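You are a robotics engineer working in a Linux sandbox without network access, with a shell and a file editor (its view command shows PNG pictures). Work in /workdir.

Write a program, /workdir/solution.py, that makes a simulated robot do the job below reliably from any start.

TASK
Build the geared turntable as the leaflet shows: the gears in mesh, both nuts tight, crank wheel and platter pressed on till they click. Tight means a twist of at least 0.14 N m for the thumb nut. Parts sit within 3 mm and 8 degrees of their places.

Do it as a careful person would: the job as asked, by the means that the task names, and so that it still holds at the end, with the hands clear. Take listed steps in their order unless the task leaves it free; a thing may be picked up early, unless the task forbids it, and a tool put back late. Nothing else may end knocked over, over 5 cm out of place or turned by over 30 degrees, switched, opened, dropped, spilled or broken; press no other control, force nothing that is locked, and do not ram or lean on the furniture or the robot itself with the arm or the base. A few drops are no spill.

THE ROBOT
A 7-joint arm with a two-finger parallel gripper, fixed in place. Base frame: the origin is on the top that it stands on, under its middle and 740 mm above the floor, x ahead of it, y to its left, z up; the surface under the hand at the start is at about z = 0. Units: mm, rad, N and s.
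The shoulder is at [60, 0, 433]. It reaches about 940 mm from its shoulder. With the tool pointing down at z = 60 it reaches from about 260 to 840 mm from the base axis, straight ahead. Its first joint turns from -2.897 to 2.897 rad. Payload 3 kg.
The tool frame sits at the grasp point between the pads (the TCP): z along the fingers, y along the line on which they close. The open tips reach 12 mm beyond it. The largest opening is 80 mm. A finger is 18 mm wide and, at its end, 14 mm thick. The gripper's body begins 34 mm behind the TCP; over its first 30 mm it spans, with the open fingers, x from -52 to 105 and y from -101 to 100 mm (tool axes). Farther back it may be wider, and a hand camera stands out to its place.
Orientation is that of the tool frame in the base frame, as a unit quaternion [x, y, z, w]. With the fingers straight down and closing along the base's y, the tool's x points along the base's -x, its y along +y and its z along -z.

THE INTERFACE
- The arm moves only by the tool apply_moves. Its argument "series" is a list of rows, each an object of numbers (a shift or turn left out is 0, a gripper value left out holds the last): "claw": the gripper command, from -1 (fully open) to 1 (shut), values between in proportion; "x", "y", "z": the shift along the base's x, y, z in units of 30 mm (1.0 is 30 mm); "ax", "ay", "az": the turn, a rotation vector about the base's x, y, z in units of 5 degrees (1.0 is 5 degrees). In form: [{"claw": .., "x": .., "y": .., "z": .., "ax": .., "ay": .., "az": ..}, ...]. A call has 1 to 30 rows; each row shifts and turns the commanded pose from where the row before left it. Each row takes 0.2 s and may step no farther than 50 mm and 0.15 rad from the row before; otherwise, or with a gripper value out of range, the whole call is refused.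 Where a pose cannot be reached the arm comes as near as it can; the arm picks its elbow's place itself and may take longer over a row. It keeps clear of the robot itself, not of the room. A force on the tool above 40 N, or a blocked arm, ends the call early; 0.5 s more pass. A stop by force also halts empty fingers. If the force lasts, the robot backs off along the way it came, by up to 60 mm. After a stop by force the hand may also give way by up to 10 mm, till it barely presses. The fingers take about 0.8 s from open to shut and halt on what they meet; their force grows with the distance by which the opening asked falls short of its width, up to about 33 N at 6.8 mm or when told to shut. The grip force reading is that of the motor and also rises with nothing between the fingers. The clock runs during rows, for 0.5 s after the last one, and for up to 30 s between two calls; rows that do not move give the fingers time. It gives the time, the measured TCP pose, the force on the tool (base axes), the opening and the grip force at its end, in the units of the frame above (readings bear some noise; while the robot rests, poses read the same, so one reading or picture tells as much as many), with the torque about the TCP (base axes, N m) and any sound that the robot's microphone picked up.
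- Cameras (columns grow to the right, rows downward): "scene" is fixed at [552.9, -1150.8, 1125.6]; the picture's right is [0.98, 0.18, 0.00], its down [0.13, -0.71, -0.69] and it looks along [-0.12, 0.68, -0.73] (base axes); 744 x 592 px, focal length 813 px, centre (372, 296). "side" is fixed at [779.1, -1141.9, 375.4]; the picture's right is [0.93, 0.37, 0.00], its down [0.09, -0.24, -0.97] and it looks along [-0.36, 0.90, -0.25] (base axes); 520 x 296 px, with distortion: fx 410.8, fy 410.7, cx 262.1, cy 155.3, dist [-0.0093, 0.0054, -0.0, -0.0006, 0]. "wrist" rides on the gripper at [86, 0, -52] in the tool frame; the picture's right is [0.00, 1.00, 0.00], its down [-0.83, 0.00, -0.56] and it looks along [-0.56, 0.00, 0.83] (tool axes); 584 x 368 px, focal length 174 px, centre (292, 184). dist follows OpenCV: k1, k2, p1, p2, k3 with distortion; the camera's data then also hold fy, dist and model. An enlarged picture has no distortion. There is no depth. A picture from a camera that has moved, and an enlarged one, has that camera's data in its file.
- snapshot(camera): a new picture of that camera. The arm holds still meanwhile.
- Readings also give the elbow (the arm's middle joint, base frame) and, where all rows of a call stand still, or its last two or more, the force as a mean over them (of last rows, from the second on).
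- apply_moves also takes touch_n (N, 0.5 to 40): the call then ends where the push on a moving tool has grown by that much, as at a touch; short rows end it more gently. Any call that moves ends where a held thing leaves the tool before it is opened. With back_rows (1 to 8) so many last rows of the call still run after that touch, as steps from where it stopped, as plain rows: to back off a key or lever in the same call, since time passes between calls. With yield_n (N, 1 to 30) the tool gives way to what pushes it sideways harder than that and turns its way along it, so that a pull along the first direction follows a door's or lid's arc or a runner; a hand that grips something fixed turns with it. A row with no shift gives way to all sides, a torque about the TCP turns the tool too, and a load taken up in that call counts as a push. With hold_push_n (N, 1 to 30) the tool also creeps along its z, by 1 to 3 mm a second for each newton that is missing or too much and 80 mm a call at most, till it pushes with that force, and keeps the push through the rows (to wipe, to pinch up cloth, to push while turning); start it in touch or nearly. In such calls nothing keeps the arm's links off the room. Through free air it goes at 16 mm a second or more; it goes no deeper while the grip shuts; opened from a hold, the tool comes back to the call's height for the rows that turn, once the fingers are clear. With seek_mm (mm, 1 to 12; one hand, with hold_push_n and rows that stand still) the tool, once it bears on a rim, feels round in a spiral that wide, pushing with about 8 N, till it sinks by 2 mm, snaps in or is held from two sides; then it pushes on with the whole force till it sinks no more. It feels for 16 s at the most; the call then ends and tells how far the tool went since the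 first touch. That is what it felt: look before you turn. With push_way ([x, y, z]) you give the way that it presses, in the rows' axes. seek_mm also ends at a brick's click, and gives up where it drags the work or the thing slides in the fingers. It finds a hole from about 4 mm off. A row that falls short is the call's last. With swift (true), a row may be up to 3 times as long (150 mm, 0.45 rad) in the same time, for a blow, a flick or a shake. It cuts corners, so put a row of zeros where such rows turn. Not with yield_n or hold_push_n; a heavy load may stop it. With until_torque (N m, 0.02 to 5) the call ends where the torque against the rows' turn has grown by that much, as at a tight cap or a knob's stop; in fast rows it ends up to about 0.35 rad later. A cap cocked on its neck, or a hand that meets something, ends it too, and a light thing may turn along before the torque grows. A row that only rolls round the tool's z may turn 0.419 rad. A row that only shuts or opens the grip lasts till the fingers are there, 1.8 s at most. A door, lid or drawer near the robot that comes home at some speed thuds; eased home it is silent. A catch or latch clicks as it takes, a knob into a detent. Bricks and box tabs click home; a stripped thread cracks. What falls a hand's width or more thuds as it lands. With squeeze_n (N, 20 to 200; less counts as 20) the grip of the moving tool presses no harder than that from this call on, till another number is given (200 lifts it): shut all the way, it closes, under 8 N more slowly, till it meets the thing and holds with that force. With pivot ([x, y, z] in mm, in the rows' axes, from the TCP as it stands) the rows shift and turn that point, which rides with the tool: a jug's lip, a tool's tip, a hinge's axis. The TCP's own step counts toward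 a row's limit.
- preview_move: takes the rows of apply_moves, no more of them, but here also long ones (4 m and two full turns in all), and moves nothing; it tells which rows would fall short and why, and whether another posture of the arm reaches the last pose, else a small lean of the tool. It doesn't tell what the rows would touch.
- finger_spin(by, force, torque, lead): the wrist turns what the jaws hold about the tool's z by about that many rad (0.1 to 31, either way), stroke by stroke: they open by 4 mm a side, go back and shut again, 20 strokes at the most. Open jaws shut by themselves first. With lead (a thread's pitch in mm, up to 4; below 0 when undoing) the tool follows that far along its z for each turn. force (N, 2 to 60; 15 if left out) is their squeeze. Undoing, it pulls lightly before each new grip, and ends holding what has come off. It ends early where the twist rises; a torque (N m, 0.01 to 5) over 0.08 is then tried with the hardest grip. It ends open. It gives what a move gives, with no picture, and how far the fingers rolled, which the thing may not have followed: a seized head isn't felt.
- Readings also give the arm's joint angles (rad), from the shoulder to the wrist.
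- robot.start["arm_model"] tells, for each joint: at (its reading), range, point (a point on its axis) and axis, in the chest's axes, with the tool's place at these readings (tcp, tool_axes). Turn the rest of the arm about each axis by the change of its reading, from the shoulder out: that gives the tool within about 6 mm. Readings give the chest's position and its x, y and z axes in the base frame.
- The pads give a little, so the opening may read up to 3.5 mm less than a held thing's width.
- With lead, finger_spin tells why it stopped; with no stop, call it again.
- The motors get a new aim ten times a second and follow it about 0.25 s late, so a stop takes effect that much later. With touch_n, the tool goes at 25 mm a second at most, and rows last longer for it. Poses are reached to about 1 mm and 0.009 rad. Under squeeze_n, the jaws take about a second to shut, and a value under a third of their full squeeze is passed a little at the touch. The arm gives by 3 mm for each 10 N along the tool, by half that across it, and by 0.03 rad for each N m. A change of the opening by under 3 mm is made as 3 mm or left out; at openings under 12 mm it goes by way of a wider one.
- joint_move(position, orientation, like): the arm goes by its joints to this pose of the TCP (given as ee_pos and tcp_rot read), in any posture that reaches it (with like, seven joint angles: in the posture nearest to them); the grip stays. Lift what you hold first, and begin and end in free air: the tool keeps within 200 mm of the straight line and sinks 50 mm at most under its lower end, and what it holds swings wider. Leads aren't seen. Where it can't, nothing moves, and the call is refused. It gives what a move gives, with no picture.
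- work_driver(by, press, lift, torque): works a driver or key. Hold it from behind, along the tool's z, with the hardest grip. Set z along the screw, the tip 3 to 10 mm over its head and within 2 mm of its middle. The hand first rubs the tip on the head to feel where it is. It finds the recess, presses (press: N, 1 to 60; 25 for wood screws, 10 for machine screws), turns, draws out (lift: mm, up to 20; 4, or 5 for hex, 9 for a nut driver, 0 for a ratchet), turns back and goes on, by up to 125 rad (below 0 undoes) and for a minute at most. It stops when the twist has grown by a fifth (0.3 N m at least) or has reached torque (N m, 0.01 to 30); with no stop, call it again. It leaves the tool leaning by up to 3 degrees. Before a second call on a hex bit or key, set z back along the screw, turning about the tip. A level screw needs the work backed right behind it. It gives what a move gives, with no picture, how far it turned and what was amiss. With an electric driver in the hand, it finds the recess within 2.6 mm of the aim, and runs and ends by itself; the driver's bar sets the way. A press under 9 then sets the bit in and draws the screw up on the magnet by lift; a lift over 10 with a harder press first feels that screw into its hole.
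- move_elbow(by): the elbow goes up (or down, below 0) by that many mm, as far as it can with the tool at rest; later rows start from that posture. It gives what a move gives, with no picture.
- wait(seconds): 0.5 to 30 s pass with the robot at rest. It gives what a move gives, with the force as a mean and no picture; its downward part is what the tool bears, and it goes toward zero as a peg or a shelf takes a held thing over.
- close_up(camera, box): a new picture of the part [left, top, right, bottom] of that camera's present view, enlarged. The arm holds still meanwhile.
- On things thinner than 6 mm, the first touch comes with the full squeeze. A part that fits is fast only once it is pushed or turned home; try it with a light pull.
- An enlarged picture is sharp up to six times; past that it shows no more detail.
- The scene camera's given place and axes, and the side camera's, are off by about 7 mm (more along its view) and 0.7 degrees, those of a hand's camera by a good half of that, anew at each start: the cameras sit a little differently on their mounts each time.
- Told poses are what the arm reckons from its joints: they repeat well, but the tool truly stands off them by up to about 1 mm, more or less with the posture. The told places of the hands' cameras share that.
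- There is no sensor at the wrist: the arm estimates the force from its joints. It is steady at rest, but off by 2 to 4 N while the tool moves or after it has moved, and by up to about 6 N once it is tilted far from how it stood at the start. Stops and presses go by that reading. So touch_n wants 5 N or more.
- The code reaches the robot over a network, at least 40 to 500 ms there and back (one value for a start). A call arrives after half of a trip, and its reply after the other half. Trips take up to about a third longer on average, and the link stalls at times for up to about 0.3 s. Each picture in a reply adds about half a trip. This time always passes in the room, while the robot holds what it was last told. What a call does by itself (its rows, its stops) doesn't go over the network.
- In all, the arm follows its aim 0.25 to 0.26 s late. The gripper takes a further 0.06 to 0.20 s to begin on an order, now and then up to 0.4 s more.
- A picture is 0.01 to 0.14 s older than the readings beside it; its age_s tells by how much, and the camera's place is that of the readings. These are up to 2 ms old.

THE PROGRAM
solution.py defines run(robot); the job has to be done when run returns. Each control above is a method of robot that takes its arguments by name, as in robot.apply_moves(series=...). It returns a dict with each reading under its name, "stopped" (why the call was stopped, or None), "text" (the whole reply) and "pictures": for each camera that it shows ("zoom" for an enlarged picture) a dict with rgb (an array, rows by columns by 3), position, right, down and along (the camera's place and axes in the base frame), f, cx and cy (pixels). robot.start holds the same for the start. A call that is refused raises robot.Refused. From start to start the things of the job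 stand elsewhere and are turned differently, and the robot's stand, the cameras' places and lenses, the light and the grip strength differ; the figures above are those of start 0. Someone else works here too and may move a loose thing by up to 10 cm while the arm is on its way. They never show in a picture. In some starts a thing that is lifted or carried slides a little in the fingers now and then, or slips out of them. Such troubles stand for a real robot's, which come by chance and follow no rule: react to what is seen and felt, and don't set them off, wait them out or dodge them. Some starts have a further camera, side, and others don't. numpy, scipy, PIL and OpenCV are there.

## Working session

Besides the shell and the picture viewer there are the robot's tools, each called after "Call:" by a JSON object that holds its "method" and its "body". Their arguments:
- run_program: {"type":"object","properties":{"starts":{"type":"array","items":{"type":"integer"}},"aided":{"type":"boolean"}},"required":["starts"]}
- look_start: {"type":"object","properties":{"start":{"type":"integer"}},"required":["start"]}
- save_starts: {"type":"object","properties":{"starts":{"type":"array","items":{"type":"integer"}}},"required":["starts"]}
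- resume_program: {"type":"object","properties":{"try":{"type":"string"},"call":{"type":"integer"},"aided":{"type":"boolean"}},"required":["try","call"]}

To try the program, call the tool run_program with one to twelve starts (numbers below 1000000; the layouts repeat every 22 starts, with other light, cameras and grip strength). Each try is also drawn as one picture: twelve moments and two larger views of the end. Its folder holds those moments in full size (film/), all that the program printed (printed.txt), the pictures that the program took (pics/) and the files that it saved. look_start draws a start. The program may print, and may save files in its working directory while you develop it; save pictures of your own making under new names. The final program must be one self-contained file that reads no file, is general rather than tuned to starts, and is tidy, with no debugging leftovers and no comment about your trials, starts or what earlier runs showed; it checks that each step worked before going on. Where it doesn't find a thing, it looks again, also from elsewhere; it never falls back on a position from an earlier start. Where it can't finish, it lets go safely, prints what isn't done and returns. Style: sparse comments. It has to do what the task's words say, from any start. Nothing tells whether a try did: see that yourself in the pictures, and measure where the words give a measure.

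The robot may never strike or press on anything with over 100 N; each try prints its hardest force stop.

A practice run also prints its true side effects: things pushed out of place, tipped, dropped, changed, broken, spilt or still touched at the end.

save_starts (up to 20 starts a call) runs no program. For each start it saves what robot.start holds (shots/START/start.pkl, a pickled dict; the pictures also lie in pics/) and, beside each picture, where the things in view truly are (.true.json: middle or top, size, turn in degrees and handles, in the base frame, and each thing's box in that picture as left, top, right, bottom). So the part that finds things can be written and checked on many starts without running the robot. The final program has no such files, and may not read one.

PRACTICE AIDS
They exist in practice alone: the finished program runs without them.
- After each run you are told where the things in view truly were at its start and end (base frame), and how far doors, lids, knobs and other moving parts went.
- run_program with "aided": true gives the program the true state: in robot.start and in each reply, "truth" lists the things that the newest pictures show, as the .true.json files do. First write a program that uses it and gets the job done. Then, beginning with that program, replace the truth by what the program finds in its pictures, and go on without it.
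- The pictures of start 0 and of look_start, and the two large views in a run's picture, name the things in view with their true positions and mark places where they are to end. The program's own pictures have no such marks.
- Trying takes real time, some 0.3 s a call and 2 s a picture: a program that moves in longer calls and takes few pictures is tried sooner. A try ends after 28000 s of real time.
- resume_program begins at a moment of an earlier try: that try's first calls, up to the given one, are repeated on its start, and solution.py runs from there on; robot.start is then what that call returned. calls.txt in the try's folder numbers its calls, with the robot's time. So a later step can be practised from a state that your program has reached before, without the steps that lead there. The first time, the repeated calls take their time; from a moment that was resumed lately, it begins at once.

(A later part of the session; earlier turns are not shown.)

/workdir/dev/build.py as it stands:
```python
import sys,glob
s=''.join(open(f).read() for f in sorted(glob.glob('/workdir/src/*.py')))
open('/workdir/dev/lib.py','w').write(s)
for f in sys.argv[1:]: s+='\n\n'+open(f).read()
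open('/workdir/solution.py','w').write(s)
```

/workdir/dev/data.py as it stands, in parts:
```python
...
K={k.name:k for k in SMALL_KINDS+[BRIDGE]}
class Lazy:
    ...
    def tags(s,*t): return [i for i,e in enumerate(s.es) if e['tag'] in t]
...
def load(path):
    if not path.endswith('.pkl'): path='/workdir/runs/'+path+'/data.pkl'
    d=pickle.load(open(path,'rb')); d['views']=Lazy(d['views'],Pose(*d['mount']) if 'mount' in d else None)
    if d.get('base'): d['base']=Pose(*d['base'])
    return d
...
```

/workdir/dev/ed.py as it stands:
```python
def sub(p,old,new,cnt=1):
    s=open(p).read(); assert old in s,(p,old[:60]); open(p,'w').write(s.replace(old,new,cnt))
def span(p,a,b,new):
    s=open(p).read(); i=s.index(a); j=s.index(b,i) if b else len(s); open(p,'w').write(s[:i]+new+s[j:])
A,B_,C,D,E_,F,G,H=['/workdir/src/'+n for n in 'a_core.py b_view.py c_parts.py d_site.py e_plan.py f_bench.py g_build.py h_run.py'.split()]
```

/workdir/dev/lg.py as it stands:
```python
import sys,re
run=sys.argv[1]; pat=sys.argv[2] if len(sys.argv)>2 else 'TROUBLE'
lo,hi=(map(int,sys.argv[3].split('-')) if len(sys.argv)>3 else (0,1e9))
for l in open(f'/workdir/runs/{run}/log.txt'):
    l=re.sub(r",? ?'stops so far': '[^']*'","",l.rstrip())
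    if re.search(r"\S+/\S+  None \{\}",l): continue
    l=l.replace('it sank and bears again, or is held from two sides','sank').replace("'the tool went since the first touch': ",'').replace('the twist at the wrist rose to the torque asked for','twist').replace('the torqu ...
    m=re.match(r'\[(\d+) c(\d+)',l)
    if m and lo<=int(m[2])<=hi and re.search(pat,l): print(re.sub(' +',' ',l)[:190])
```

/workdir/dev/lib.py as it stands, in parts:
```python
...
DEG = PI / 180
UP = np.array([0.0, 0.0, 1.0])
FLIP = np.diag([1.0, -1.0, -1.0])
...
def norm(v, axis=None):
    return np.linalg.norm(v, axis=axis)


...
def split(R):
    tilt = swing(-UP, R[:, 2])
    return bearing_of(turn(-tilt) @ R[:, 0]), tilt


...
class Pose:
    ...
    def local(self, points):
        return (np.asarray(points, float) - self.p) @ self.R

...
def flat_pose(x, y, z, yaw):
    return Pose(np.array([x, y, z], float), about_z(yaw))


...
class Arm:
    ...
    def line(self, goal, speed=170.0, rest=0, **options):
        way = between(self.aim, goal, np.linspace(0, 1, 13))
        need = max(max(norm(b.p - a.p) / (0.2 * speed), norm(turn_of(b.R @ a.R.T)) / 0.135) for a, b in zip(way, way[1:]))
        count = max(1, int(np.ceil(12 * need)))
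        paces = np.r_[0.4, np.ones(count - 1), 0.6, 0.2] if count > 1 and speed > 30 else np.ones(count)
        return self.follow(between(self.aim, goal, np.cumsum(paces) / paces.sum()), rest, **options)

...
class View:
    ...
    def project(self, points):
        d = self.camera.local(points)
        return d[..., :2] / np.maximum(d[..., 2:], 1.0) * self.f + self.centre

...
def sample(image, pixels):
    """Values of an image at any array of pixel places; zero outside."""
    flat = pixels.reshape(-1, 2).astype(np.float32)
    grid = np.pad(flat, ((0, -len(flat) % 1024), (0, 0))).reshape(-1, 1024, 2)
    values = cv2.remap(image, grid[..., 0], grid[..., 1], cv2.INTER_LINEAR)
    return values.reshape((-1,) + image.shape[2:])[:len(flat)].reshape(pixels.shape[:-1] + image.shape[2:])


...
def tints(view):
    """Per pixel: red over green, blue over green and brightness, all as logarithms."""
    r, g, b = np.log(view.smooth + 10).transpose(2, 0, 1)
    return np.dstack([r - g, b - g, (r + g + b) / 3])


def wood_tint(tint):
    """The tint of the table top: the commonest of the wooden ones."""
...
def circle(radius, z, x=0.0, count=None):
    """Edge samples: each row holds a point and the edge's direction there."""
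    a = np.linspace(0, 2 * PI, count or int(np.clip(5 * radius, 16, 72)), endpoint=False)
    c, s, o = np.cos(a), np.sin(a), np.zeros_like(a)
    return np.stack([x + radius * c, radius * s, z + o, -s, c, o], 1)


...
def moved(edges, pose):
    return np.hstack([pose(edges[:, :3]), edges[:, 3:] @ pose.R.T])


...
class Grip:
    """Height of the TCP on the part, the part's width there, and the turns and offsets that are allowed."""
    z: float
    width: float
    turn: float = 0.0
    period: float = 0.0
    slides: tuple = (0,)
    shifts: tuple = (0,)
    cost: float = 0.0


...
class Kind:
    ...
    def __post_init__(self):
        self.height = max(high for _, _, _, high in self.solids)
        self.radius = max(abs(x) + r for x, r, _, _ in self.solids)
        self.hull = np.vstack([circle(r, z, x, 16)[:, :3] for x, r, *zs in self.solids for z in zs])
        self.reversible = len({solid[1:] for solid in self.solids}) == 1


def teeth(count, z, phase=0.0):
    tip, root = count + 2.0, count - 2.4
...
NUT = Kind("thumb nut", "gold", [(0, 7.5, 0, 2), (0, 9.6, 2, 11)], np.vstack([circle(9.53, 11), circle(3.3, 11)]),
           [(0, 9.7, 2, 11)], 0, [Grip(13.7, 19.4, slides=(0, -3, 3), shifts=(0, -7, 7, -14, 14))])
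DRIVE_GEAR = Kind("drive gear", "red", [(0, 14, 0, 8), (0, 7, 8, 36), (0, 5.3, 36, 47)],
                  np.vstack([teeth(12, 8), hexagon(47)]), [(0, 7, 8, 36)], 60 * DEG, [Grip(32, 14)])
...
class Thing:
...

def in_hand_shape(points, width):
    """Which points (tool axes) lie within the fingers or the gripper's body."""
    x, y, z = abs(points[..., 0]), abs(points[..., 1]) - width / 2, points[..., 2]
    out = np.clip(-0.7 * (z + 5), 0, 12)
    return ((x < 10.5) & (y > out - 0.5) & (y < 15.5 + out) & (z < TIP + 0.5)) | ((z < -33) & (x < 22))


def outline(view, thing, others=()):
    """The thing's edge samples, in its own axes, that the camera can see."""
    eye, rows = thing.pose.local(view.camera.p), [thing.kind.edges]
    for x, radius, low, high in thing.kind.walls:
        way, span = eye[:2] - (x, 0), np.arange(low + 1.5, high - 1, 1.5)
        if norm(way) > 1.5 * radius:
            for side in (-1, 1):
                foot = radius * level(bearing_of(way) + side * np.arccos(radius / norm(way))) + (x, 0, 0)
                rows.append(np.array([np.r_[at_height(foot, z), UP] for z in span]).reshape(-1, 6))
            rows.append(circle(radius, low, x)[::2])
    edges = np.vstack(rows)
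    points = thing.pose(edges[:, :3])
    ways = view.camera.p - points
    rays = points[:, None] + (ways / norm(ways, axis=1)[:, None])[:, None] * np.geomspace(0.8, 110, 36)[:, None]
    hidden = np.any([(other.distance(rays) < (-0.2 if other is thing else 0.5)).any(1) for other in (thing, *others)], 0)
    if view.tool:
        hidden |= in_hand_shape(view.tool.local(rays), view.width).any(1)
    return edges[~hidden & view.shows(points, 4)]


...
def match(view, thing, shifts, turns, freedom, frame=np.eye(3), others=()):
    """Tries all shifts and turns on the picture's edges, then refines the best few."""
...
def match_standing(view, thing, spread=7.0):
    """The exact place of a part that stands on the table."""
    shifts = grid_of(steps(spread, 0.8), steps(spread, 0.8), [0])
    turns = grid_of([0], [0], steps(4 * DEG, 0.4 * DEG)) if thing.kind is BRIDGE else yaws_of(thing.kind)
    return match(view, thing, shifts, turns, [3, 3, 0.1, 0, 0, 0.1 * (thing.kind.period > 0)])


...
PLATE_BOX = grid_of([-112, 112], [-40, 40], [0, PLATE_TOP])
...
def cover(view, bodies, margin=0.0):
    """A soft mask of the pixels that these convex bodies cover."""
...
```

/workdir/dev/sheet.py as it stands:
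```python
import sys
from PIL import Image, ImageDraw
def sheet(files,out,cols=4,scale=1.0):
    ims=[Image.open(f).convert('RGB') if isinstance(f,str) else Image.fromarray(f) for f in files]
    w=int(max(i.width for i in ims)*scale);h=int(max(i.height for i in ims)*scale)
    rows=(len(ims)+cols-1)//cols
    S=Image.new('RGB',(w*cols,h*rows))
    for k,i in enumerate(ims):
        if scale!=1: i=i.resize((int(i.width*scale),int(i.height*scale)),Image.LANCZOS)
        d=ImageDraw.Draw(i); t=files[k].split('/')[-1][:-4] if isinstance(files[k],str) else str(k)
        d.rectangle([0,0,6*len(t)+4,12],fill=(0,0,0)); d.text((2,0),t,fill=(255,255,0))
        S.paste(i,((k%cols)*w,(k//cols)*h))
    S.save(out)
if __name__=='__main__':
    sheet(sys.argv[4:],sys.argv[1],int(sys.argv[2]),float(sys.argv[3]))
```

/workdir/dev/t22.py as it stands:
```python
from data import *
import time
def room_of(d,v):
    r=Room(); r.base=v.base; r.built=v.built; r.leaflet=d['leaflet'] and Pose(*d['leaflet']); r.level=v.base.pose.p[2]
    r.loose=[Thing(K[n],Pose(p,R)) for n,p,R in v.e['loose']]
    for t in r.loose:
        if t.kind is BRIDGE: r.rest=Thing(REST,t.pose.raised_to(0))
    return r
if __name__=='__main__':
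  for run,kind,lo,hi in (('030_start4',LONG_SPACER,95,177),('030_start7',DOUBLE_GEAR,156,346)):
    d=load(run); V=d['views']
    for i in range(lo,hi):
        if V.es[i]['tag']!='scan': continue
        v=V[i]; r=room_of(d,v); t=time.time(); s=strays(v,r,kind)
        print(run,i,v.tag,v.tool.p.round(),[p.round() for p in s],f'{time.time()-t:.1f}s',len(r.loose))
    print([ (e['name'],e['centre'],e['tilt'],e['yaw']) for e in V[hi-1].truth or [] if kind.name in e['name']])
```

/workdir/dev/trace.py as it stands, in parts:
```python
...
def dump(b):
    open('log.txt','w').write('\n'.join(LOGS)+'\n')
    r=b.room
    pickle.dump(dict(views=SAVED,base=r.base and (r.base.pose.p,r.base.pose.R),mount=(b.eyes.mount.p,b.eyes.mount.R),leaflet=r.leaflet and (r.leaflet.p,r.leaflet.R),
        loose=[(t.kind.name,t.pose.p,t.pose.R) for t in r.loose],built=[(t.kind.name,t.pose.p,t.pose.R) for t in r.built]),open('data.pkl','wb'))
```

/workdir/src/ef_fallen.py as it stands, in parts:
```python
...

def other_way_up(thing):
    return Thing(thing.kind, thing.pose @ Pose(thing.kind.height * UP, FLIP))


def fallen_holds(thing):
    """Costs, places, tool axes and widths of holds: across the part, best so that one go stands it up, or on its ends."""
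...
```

```bash
cd /workdir; cat > dev/s1.py <<'E'
from data import *
import sys
ims=[]
for a in sys.argv[4:]:
    run,idx=a.split(':'); d=load(run); V=d['views']
    ims+=[V[int(i)].rgb for i in idx.split(',')]
sheet(ims,sys.argv[1],int(sys.argv[2]),float(sys.argv[3]))
E
python3 dev/s1.py /tmp/a.png 3 1 036_start8:169,170,171 036_start6:196,197,198 036_start1:116,117,118 036_start2:175,176,177; python3 -c "
from PIL import Image; print(Image.open('/tmp/a.png').size)"
```

```text
(1752, 1472)
```

View /tmp/a.png

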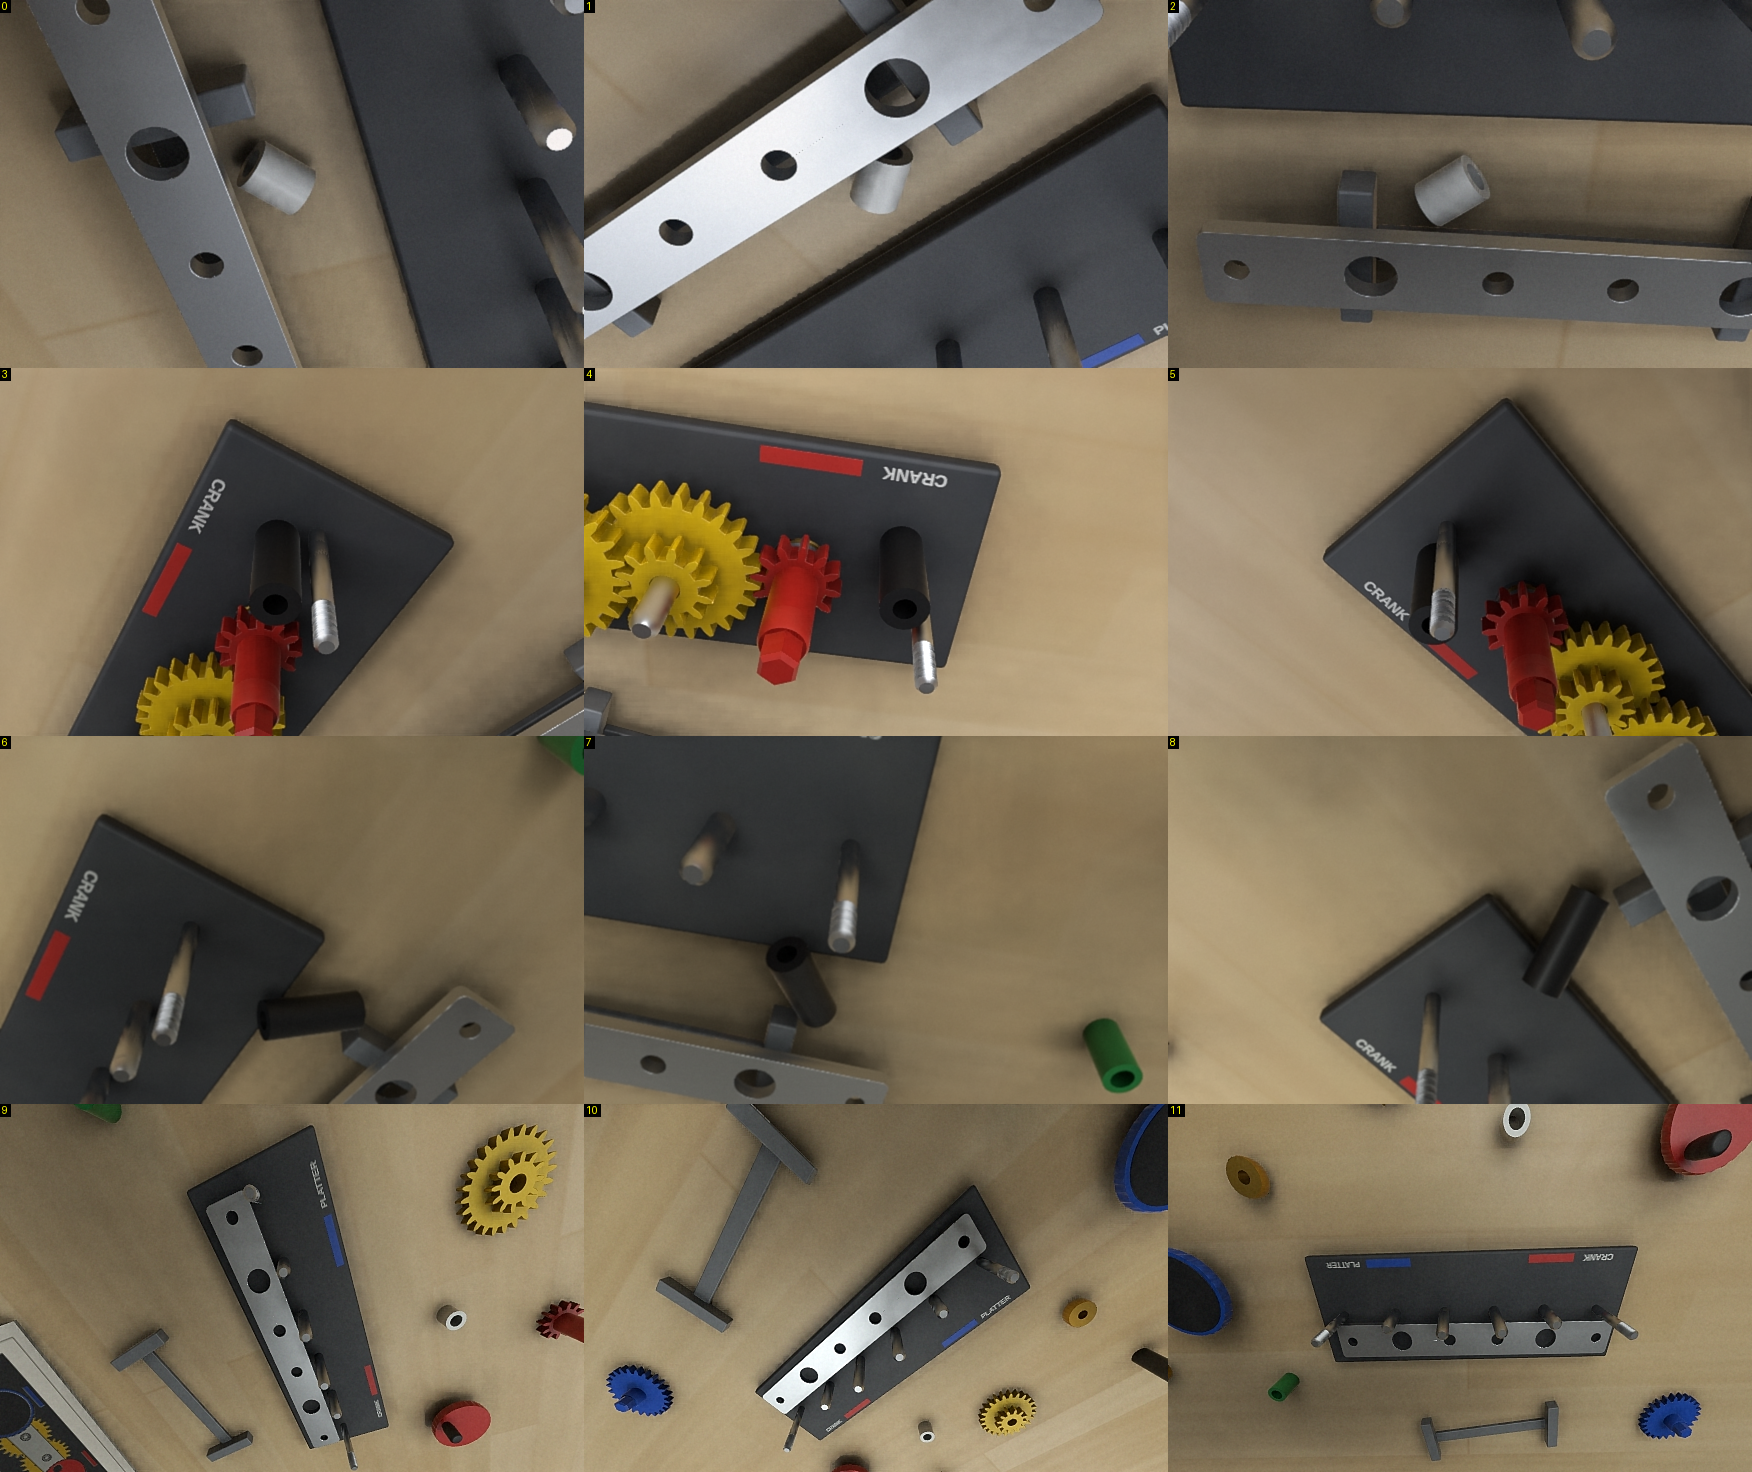

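```bash
cd /workdir; cat > dev/cases.py <<'E'
from t22 import *
import re,os
def cases(runs):
    out=[]
    for run in runs:
        last=None
        for l in open(f'/workdir/runs/{run}/log.txt'):
            m=re.match(r'\[\d+ c\d+ v(\d+)\] EXAMINE (.*?) at \[(.*?)\] -> (.*)',l)
            if m: out.append((run,int(m[1]),m[2],np.array(m[3].split(),float),m[4]))
    return out
if __name__=='__main__':
    runs=sorted(os.path.basename(r) for r in glob.glob('/workdir/runs/03[56]*'))
    T=[]
    for run in runs:
        cs=cases([run])
        if not cs: continue
        d=load(run); V=d['views']; seen=[]
        for _,v,name,p,txt in cs:
            idx=[i for i in range(v-3,v) if V.es[i]['tag']=='examine']
            tr=[e for i in idx for e in (V.es[i]['truth'] or []) if name in e['name'] and norm((np.array(e['centre'])-p)[:2])<(40 if name!='bridge' else 90)]
            key=(name,tuple((p/15).round()))
            if key in seen or len(idx)<2: continue
            seen.append(key)
            T.append(dict(run=run,name=name,place=p,es=[V.es[i] for i in idx],mount=V.mount and (V.mount.p,V.mount.R),leaflet=d['leaflet'],truth=tr[0] if tr else None,txt=txt))
    pickle.dump(T,open('/workdir/dev/cases.pkl','wb'))
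    print(len(T),sum(t['truth'] is not None for t in T))
    for k,t in enumerate(T):
        if t['truth']: print(k,t['run'],t['name'],t['truth']['centre'],t['truth']['tilt'],re.search(r'm-?\d\.\d+',t['txt'])[0] if 'None' not in t['txt'] else '',end=' | ')
    print(); print(T[0]['truth'])
E
cd dev; python3 cases.py
```

```text
100 55
0 035_start16 pillar [298.0, 553.0, 7.0] 90 m0.77 | 4 035_start16 thumb nut [175.0, 401.0, 10.0] 90 m0.95 | 5 035_start17 short spacer [463.0, 71.0, 7.0] 90 m0.78 | 6 036_start0 pillar [413.0, -160.0, 27.0] 0 m0.44 | 7 036_start0 pillar [582.0, -340.0, 7.0] 90 m0.85 | 8 036_start1 long spacer [564.0, -148.0, 13.0] 0 m0.79 | 9 036_start1 pillar [491.0, -95.0, 12.0] 70 m0.46 | 12 036_start1 drive gear [433.0, -153.0, 16.0] 88 m0.91 | 13 036_start1 drive gear [377.0, -187.0, 10.0] 103 m0.93 | 14 036_start1 drive gear [377.0, -182.0, 10.0] 103 m0.93 | 15 036_start1 crank wheel [437.0, -232.0, 12.0] 151 m0.83 | 16 036_start1 bridge [492.0, -85.0, 11.0] 74 m0.28 | 17 036_start1 bridge [492.0, -85.0, 11.0] 74 m0.30 | 20 036_start1 bridge [492.0, -85.0, 11.0] 74 m0.26 | 24 036_start1 double gear [498.0, -223.0, 18.0] 0 m0.94 | 25 036_start10 long spacer [521.0, 307.0, 7.0] 90 m0.91 | 26 036_start10 drive gear [492.0, 202.0, 33.0] 0 m0.91 | 29 036_start10 bridge [503.0, 260.0, 13.0] 180 m0.32 | 31 036_start10 bridge [503.0, 260.0, 13.0] 180 m0.35 | 32 036_start10 bridge [503.0, 260.0, 13.0] 180 m0.24 | 33 036_start10 bridge [503.0, 260.0, 13.0] 180 m0.31 | 34 036_start10 bridge [503.0, 260.0, 13.0] 180 m0.32 | 38 036_start12 pillar [130.0, 672.0, 7.0] 90 m0.90 | 39 036_start12 pillar [224.0, 679.0, 7.0] 90 m0.90 | 40 036_start12 pillar [248.0, 680.0, 7.0] 90 m0.90 | 41 036_start12 pillar [254.0, 641.0, 7.0] 90 m0.90 | 42 036_start16 platter gear [99.0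, 503.0, 20.0] 15 m0.93 | 43 036_start16 pillar [117.0, 335.0, 7.0] 90 m0.78 | 44 036_start18 thumb nut [599.0, 218.0, 56.0] 0 m0.50 | 45 036_start18 thumb nut [599.0, 218.0, 56.0] 0 m0.50 | 46 036_start18 thumb nut [599.0, 218.0, 56.0] 0 m0.67 | 47 036_start18 thumb nut [600.0, 219.0, 56.0] 0 m0.31 | 48 036_start18 thumb nut [600.0, 219.0, 56.0] 0 m0.72 | 49 036_start2 bridge [568.0, 214.0, 13.0] 0 m0.28 | 50 036_start2 bridge [568.0, 214.0, 13.0] 0 m0.36 | 52 036_start2 bridge [568.0, 214.0, 13.0] 0 m0.34 | 54 036_start2 bridge [568.0, 214.0, 13.0] 0 m0.28 | 56 036_start2 bridge [568.0, 214.0, 13.0] 0 m0.33 | 58 036_start2 platter gear [614.0, 218.0, 24.0] 25 m0.91 | 59 036_start20 drive gear [477.0, 208.0, 33.0] 0 m0.92 | 60 036_start20 thumb nut [542.0, 229.0, 56.0] 180 m0.77 | 61 036_start20 thumb nut [543.0, 228.0, 56.0] 180 m0.77 | 62 036_start20 thumb nut [542.0, 228.0, 56.0] 180 m0.79 | 63 036_start6 pillar [464.0, 219.0, 27.0] 0 m0.27 | 70 036_start8 drive gear [574.0, 467.0, 10.0] 103 m0.93 | 71 036_start8 short spacer [498.0, 222.0, 7.0] 90 m0.38 | 76 036_start8 short spacer [498.0, 222.0, 7.0] 90 m0.17 | 78 036_start8 short spacer [498.0, 222.0, 7.0] 90 m0.28 | 85 036_start8 short spacer [498.0, 222.0, 7.0] 90 m0.22 | 93 036_start8 bridge [515.0, 349.0, 16.0] 90 m0.09 | 94 036_start8 bridge [515.0, 349.0, 16.0] 90 m0.15 | 95 036_start8 bridge [498.0, 279.0, 13.0] 180 m0.16 | 96 036_start8 bridge [515.0, 349.0, 16.0] 90 m0.25 | 97 036_start8 bridge [515.0, 349.0, 16.0] 90 m0.09 | 99 036_start8 thumb nut [499.0, 329.0, 20.0] 90 m0.90 | 
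{'name': 'bridge pillar', 'centre': [298.0, 553.0, 7.0], 'size': [14.0, 14.0, 35.0], 'yaw': -3.0, 'tilt': 90, 'foot_top_z': [-3.0, 16.0]}
```

```bash
cd /workdir/dev; cat > cs.py <<'E'
from t22 import *
import re
def case(t):
    V=Lazy(t['es'],t['mount'] and Pose(*t['mount'])); views=[V[i] for i in range(len(V))]
    kind=K[t['name']]; return views,room_of(t,views[0]),kind
T=pickle.load(open('/workdir/dev/cases.pkl','rb'))
E
cat > t27.py <<'E'
from cs import *
ims=[]
for k in (63,9,71,6):
    views,room,kind=case(T[k])
    for v in views:
        L=tints(v)[...,2]; pl=cover(v,[room.base.pose(PLATE_BOX[1::2])])>0.9
        med=np.median(L[pl]); w=wood_tint(tints(v))[2]
        print(k,'plate',np.percentile(L[pl],[2,10,50,90]).round(2),'wood',round(w,2))
        im=cv2.applyColorMap(np.clip((L-med)*128+128,0,255).astype(np.uint8),cv2.COLORMAP_JET)[...,::-1].copy(); ims.append(im)
sheet(ims,'/tmp/a.png',3,0.8)
E
python3 t27.py
```

```text
63 plate [3.31 3.58 3.98 4.31] wood 4.91
63 plate [3.53 3.8  4.2  4.57] wood 5.08
63 plate [2.99 3.41 3.98 4.37] wood 4.96
9 plate [3.62 3.82 3.94 4.14] wood 4.7
9 plate [3.73 3.92 4.1  4.18] wood 4.78
9 plate [3.63 4.04 4.22 4.37] wood 4.92
71 plate [3.6  3.92 4.21 4.34] wood 4.78
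71 plate [3.78 4.26 4.4  4.47] wood 4.92
71 plate [3.88 3.93 4.09 4.24] wood 4.69
6 plate [2.96 3.23 3.72 3.97] wood 4.75
6 plate [3.1  3.39 3.74 4.17] wood 4.72
6 plate [3.   3.41 3.94 4.41] wood 4.97
```

View /tmp/a.png

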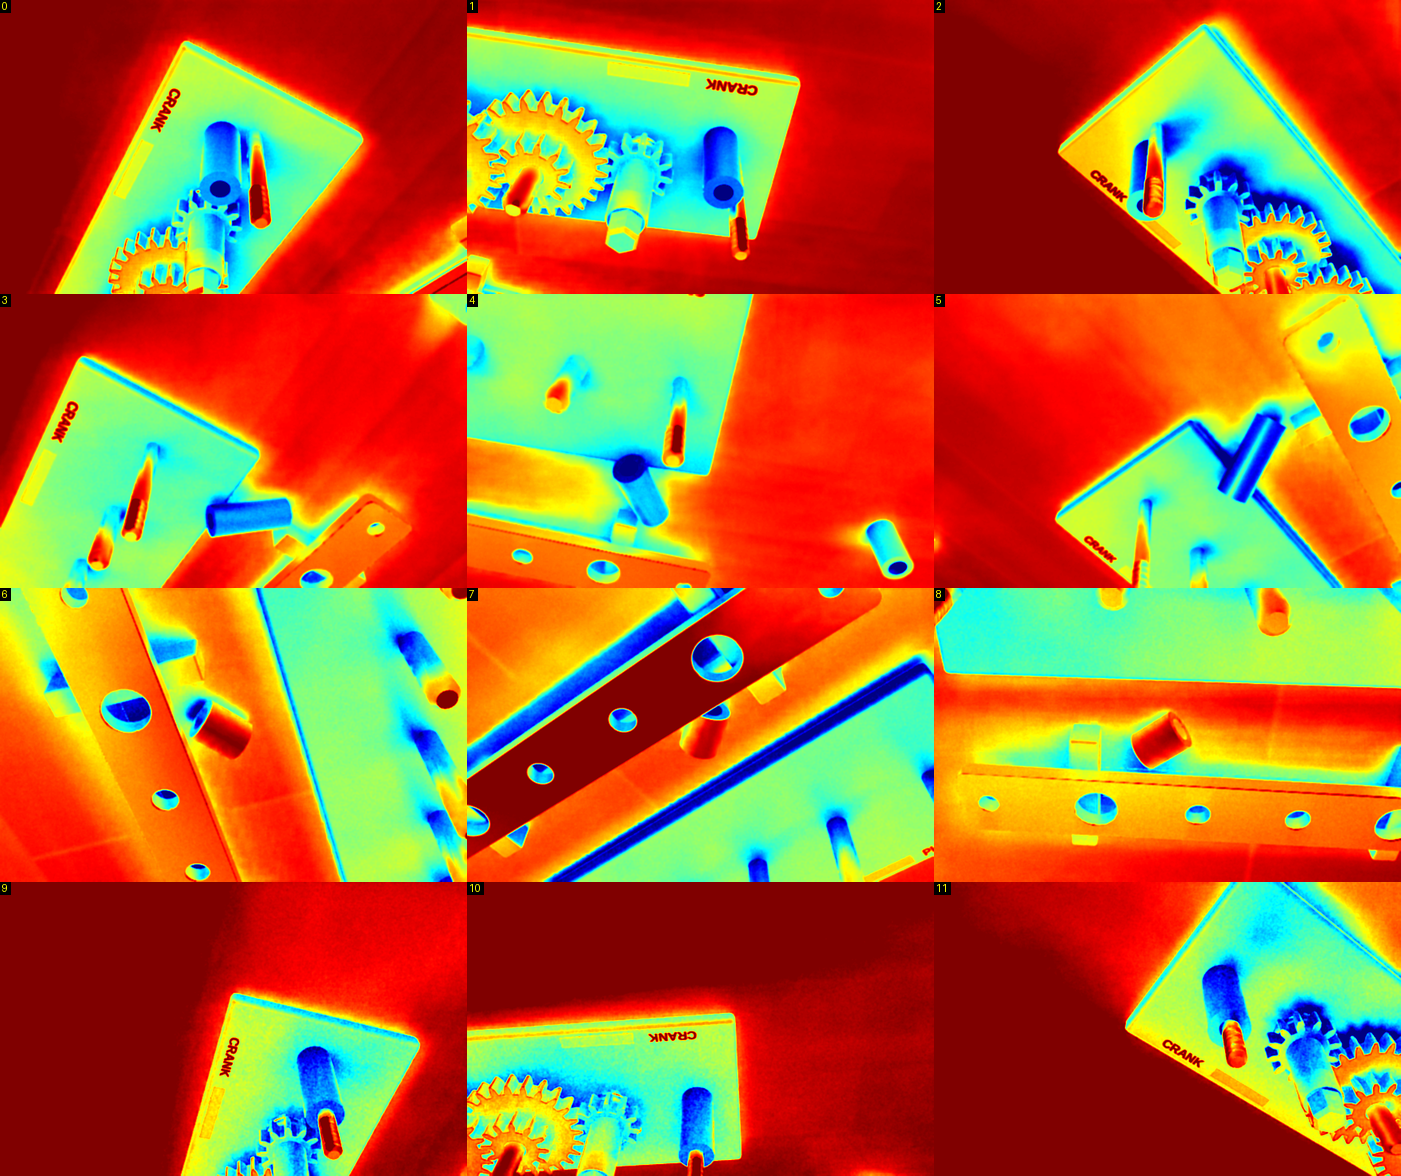

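```bash
cd /workdir/dev; python3 - <<'E'
import json,glob,numpy as np
for s in (0,1,2,3,4,5,1003,1007):
    f=glob.glob(f'/workdir/shots/{s}/**/*scene*.true.json',recursive=True)
    if not f: continue
    t=json.load(open(f[0])); t=t if isinstance(t,list) else t.get('things',t)
    e={x['name']:x for x in t}
    if s==0: print([(x['name'],x.get('size')) for x in t])
    r=[x for x in t if 'rest' in x['name'] or 'stand' in x['name']]; b=[x for x in t if x['name']=='bridge']
    print(s,[(x['centre'],x['yaw']) for x in r+b])
E
python3 lg.py 036_start14 'nut' 640-720 | head -8; python3 lg.py 036_start20 'nut' 930-1100 | head -12
```

```text
[('thrust bearing', [19.0, 19.0, 7.0]), ('bridge pillar', [14.0, 14.0, 35.0]), ('thrust bearing', [19.0, 19.0, 7.0]), ('bridge pillar', [14.0, 14.0, 35.0]), ('short spacer', [14.0, 14.0, 16.0]), ('long spacer', [14.0, 14.0, 25.0]), ('drive gear', [28.0, 28.0, 47.0]), ('double gear', [52.0, 52.0, 17.0]), ('double gear', [52.0, 52.0, 17.0]), ('platter gear', [52.0, 52.0, 29.0]), ('gear bridge', [206.0, 26.0, 6.0]), ('thumb nut', [20.0, 20.0, 11.0]), ('thumb nut', [20.0, 20.0, 11.0]), ('crank wheel', [48.0, 48.0, 40.0]), ('platter', [58.0, 58.0, 20.0]), ('leaflet', [420.0, 193.0, 265.0])]
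0 []
1 []
2 [([653.0, 154.0, 6.0], -127.0)]
3 []
4 [([599.0, -93.0, 6.0], -41.0)]
5 []
1003 []
1007 [([459.0, 289.0, 6.0], 8.0)]
[826 c662 v212] INSPECT thumb nut None
[832 c670 v215] LINEUP thumb nut [ 379.8 -216.5 0.3] t[0. 0.] y0.0 m0.68 lean0 plainTrue
[1052 c963 v259] LINEUP thumb nut [785.2 225.9 -1. ] t[0. 0.] y0.0 m0.89 lean0 plainTrue Terr[ 0.2 -0.1 -1.5] y168 t0
[1069 c976 v262] DROPPED thumb nut at [542. 230. 94.]
[1082 c993 v269] INSPECT thumb nut None
[1086 c1002 v273] LINEUP thumb nut [624.8 230.3 -1.1] t[0. 0.] y0.0 m0.64 lean0 plainTrue Terr[-0.2 0.3 -1.6] y10 t180
```

```bash
cd /workdir/dev; python3 - <<'E'
import json,glob,numpy as np
for s in list(range(22))+list(range(1000,1020)):
    e={}
    for f in glob.glob(f'/workdir/shots/{s}/**/*.true.json',recursive=True):
        t=json.load(open(f)); t=t if isinstance(t,list) else t.get('things',t)
        e.update({x['name']:x for x in t})
    r=[x for n,x in e.items() if 'rest' in n]; b=[x for n,x in e.items() if n=='gear bridge']
    if r and b: print(s,r[0]['name'],r[0]['size'],np.subtract(r[0]['centre'],b[0]['centre']),r[0]['yaw']-b[0]['yaw'],end=' | ')
E
cat > t28.py <<'E'
from data import *
ims=[]
for run,idx in (('036_start14',[214,215,216,217]),('036_start20',[258,259,272,273,274])):
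    V=load(run)['views']
    for i in idx: print(i,V.es[i]['tag'],end=' '); ims.append(V[i].rgb)
sheet(ims,'/tmp/a.png',3,0.8)
E
python3 t28.py
```

```text
2 parts rest [130.0, 50.0, 12.0] [ 0.  0. -9.] 0.0 | 4 parts rest [130.0, 50.0, 12.0] [ 0.  0. -9.] 0.0 | 16 parts rest [130.0, 50.0, 12.0] [ 0.  0. -9.] 0.0 | 18 parts rest [130.0, 50.0, 12.0] [ 0.  0. -9.] 0.0 | 21 parts rest [130.0, 50.0, 12.0] [ 0.  0. -9.] 0.0 | 1001 parts rest [130.0, 50.0, 12.0] [ 0.  0. -9.] 0.0 | 1007 parts rest [130.0, 50.0, 12.0] [ 0.  0. -9.] 0.0 | 1010 parts rest [130.0, 50.0, 12.0] [ 0.  0. -9.] 0.0 | 1014 parts rest [130.0, 50.0, 12.0] [ 0.  0. -9.] 0.0 | 214 line_up 215 pick 216 seen_in_hand 217 seen_in_hand 258 line_up 259 pick 272 line_up 273 pick 274 seen_in_hand 
```

View /tmp/a.png

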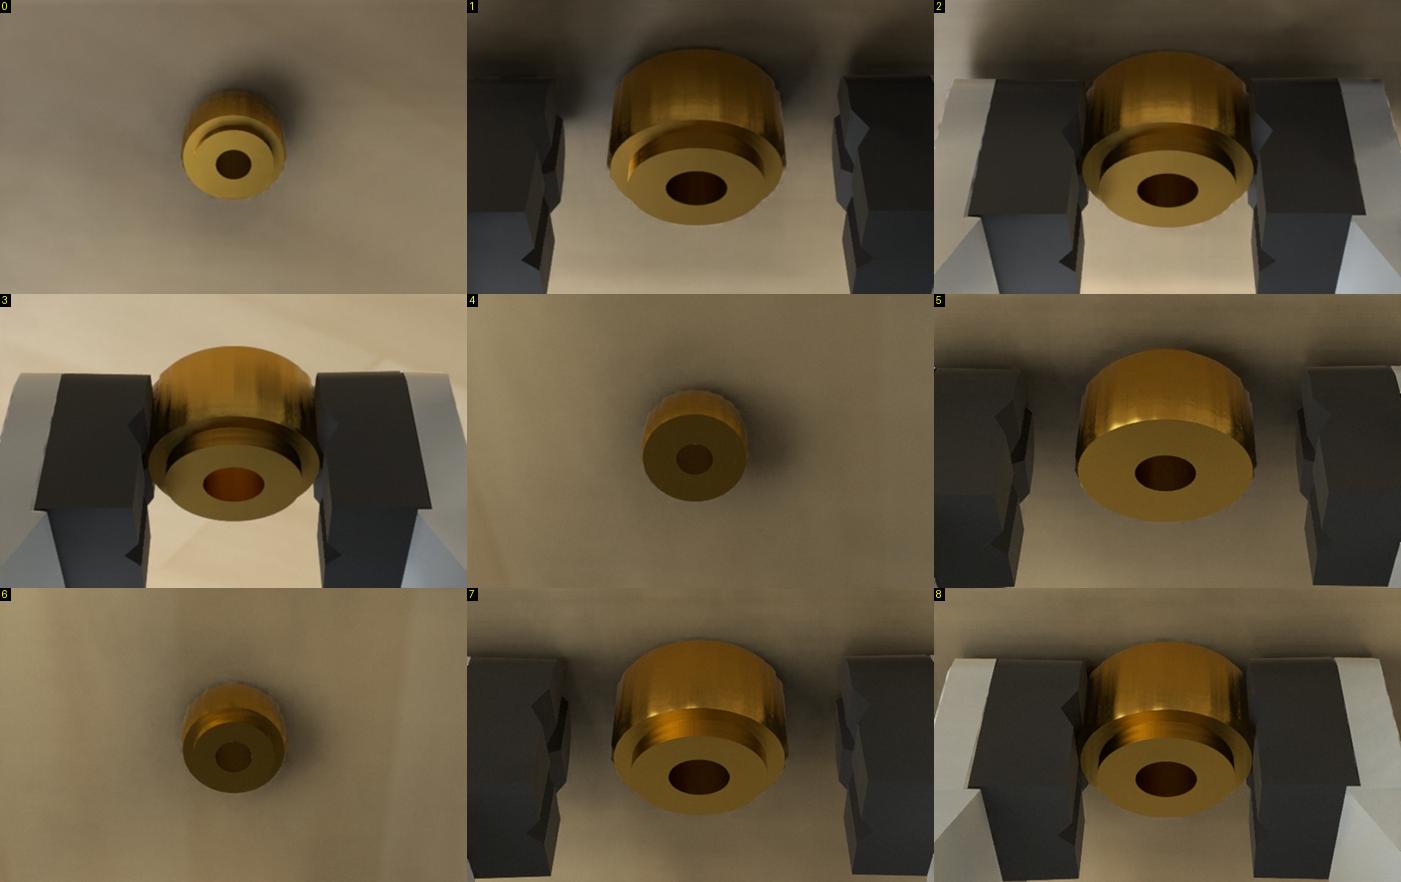

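```bash
cd /workdir/dev; cat > t29.py <<'E'
from data import *
import os
ims=[]
for run in ('030_start3','030_start12','036_start18','036_start2'):
    V=load(run)['views']; n=0
    for i in V.tags('pick'):
        e=V.es[i]; tr=[t for t in e['truth'] or [] if 'bearing' in t['name'] and norm(np.array(t['centre'])-e['tool'][0])<25]
        if tr: print(run,i,tr[0]['tilt']); ims.append(V[i].rgb)
sheet(ims[:12],'/tmp/a.png',4,0.6)
E
python3 t29.py | tr '\n' ';'
```

```text
030_start3 53 0;030_start3 68 0;030_start3 79 0;030_start12 59 0;030_start12 73 0;030_start12 84 0;030_start12 89 0;036_start18 55 0;036_start18 66 0;036_start18 76 0;036_start2 371 0;036_start2 385 0;
```

View /tmp/a.png

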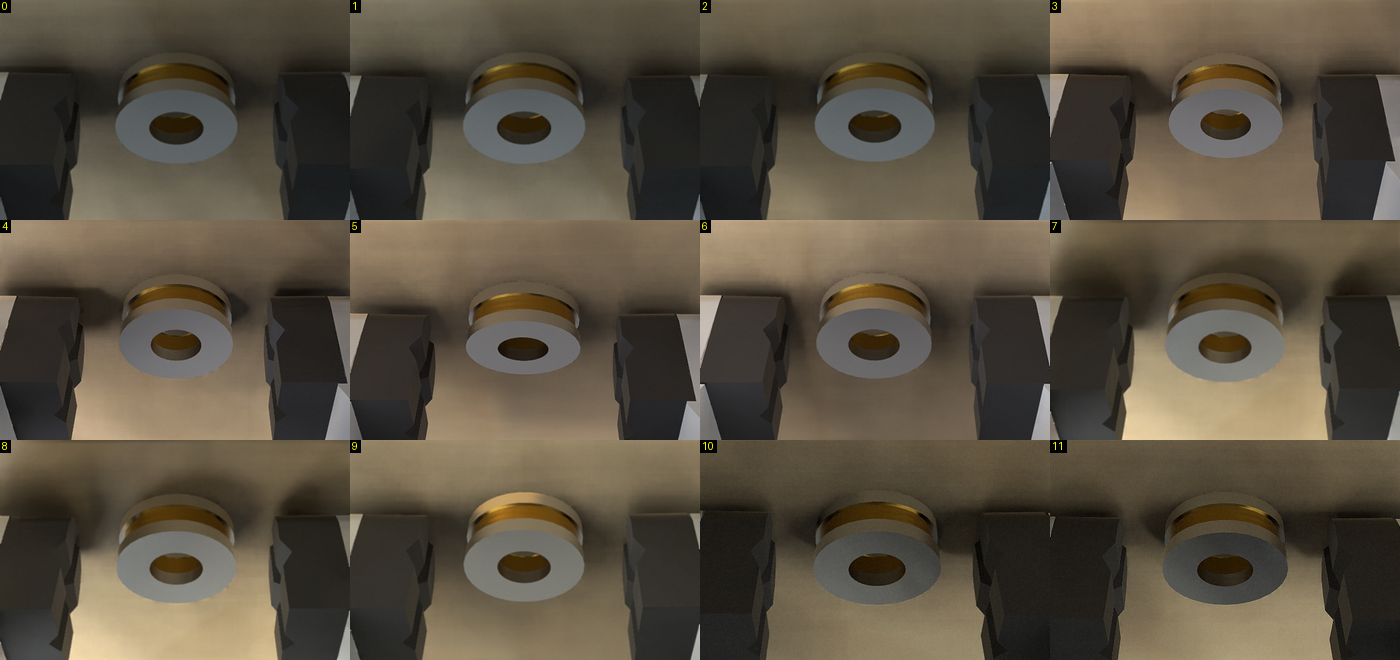

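```bash
cd /workdir/dev; cp -r ../src /tmp/src_v36; cat > e1.py <<'E'
from ed import *
EF='/workdir/src/ef_fallen.py'
sub(C,'''    period: float
    grips: list

''','''    period: float
    grips: list
    underside: np.ndarray = None

''')
sub(C,'''        self.reversible = len({solid[1:] for solid in self.solids}) == 1
''','''        self.reversible = len({solid[1:] for solid in self.solids}) == 1
        if self.reversible:
            self.underside = moved(self.edges, Pose(self.height * UP, FLIP))
''')
sub(C,'''shifts=(0, -7, 7, -14, 14))])
DRIVE''','''shifts=(0, -7, 7, -14, 14))],
           np.vstack([circle(7.5, 0), circle(3.3, 0), circle(9.53, 2)]))
DRIVE''')
sub(C,'''    eye, rows = thing.pose.local(view.camera.p), [thing.kind.edges]
''','''    eye = thing.pose.local(view.camera.p)
    below = eye[2] < thing.kind.height / 2 and thing.kind.underside is not None
    rows = [thing.kind.underside if below else thing.kind.edges]
''')
sub(C,"rows.append(circle(radius, low, x)[::2])","rows.append(circle(radius, high if below else low, x)[::2])")
sub(C,'''def in_hand_shape(''','''def other_way_up(thing):
    return Thing(thing.kind, thing.pose @ Pose(thing.kind.height * UP, FLIP))


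def in_hand_shape(''')
sub(EF,'''def other_way_up(thing):
    return Thing(thing.kind, thing.pose @ Pose(thing.kind.height * UP, FLIP))


''','')
E
python3 e1.py; cd ..; python3 dev/build.py; cd dev; cat > t30.py <<'E'
from data import *
import os
for r in sorted(glob.glob('/workdir/runs/03[056]*')):
    run=os.path.basename(r)
    if not os.path.exists(r+'/data.pkl'): continue
    V=load(run)['views']; out=[]
    for i in V.tags('line_up'):
        nxt=[V.es[j] for j in range(i+1,min(i+4,len(V))) if V.es[j].get('held')]
        if not nxt or nxt[0]['held'][0]!='thumb nut' or V.es[i+1]['tag']!='pick': continue
        v=V[i]; P=Pose(*nxt[0]['tool'])@Pose(*nxt[0]['held'][1:]); t=Thing(NUT,flat_pose(*P.p[:2],v.base.pose.p[2],0))
        a=match_standing(v,t); b=match_standing(v,other_way_up(t)); out.append(f'{a.merit:.2f}/{b.merit:.2f}')
    if out: print(run,*out,end=' | ',flush=True)
E
python3 t30.py
```

```text
030_start1 0.85/0.48 0.88/0.52 | 030_start10 0.86/0.48 0.84/0.49 0.86/0.50 | 030_start11 0.87/0.45 0.91/0.50 | 030_start12 0.88/0.51 0.90/0.53 | 030_start13 0.88/0.50 0.87/0.48 | 030_start2 0.91/0.46 0.81/0.43 | 030_start3 0.87/0.50 | 030_start5 0.90/0.49 0.15/0.11 0.88/0.49 | 030_start8 0.88/0.42 0.91/0.45 | 030_start9 0.90/0.45 0.91/0.46 | 035_start14 0.88/0.47 0.86/0.48 | 035_start16 0.88/0.43 | 035_start3 0.86/0.49 0.87/0.50 | 035_start9 0.90/0.47 0.89/0.44 | 036_start0 0.85/0.46 | 036_start1 0.89/0.50 0.90/0.49 | 036_start10 0.87/0.47 0.85/0.48 | 036_start14 0.89/0.47 0.68/0.79 | 036_start16 0.87/0.46 0.89/0.50 0.90/0.52 | 036_start18 0.87/0.46 0.88/0.49 | 036_start2 0.91/0.47 0.87/0.46 | 036_start20 0.85/0.46 0.85/0.50 0.89/0.52 0.64/0.78 | 036_start8 0.88/0.44 0.87/0.48 | 
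```

```bash
cd /workdir/dev; cat > t31.py <<'E'
from cs import *
# rectified top view of the rest
V=load('036_start2')['views']; d=load('036_start2')
ims=[]
for i in (175,177):
    v=V[i]; P=flat_pose(653,154,0,-127*DEG)
    for z in (12,):
        g=np.dstack(np.meshgrid(np.arange(-80,80,.2),np.arange(-40,40,.2)))
        pts=P(np.dstack([g,np.full(g.shape[:2],z)]))
        im=sample(v.rgb.astype(np.float32),v.project(pts)).astype(np.uint8).copy()
        for x in range(-80,80,10): cv2.line(im,(int((x+80)*5),0),(int((x+80)*5),399),(0,255,255),1)
        for y in range(-40,40,10): cv2.line(im,(0,int((y+40)*5)),(799,int((y+40)*5)),(0,255,255),1)
        ims.append(im)
sheet(ims,'/tmp/a.png',2,1)
E
python3 t31.py
```

```text
(no output)
```

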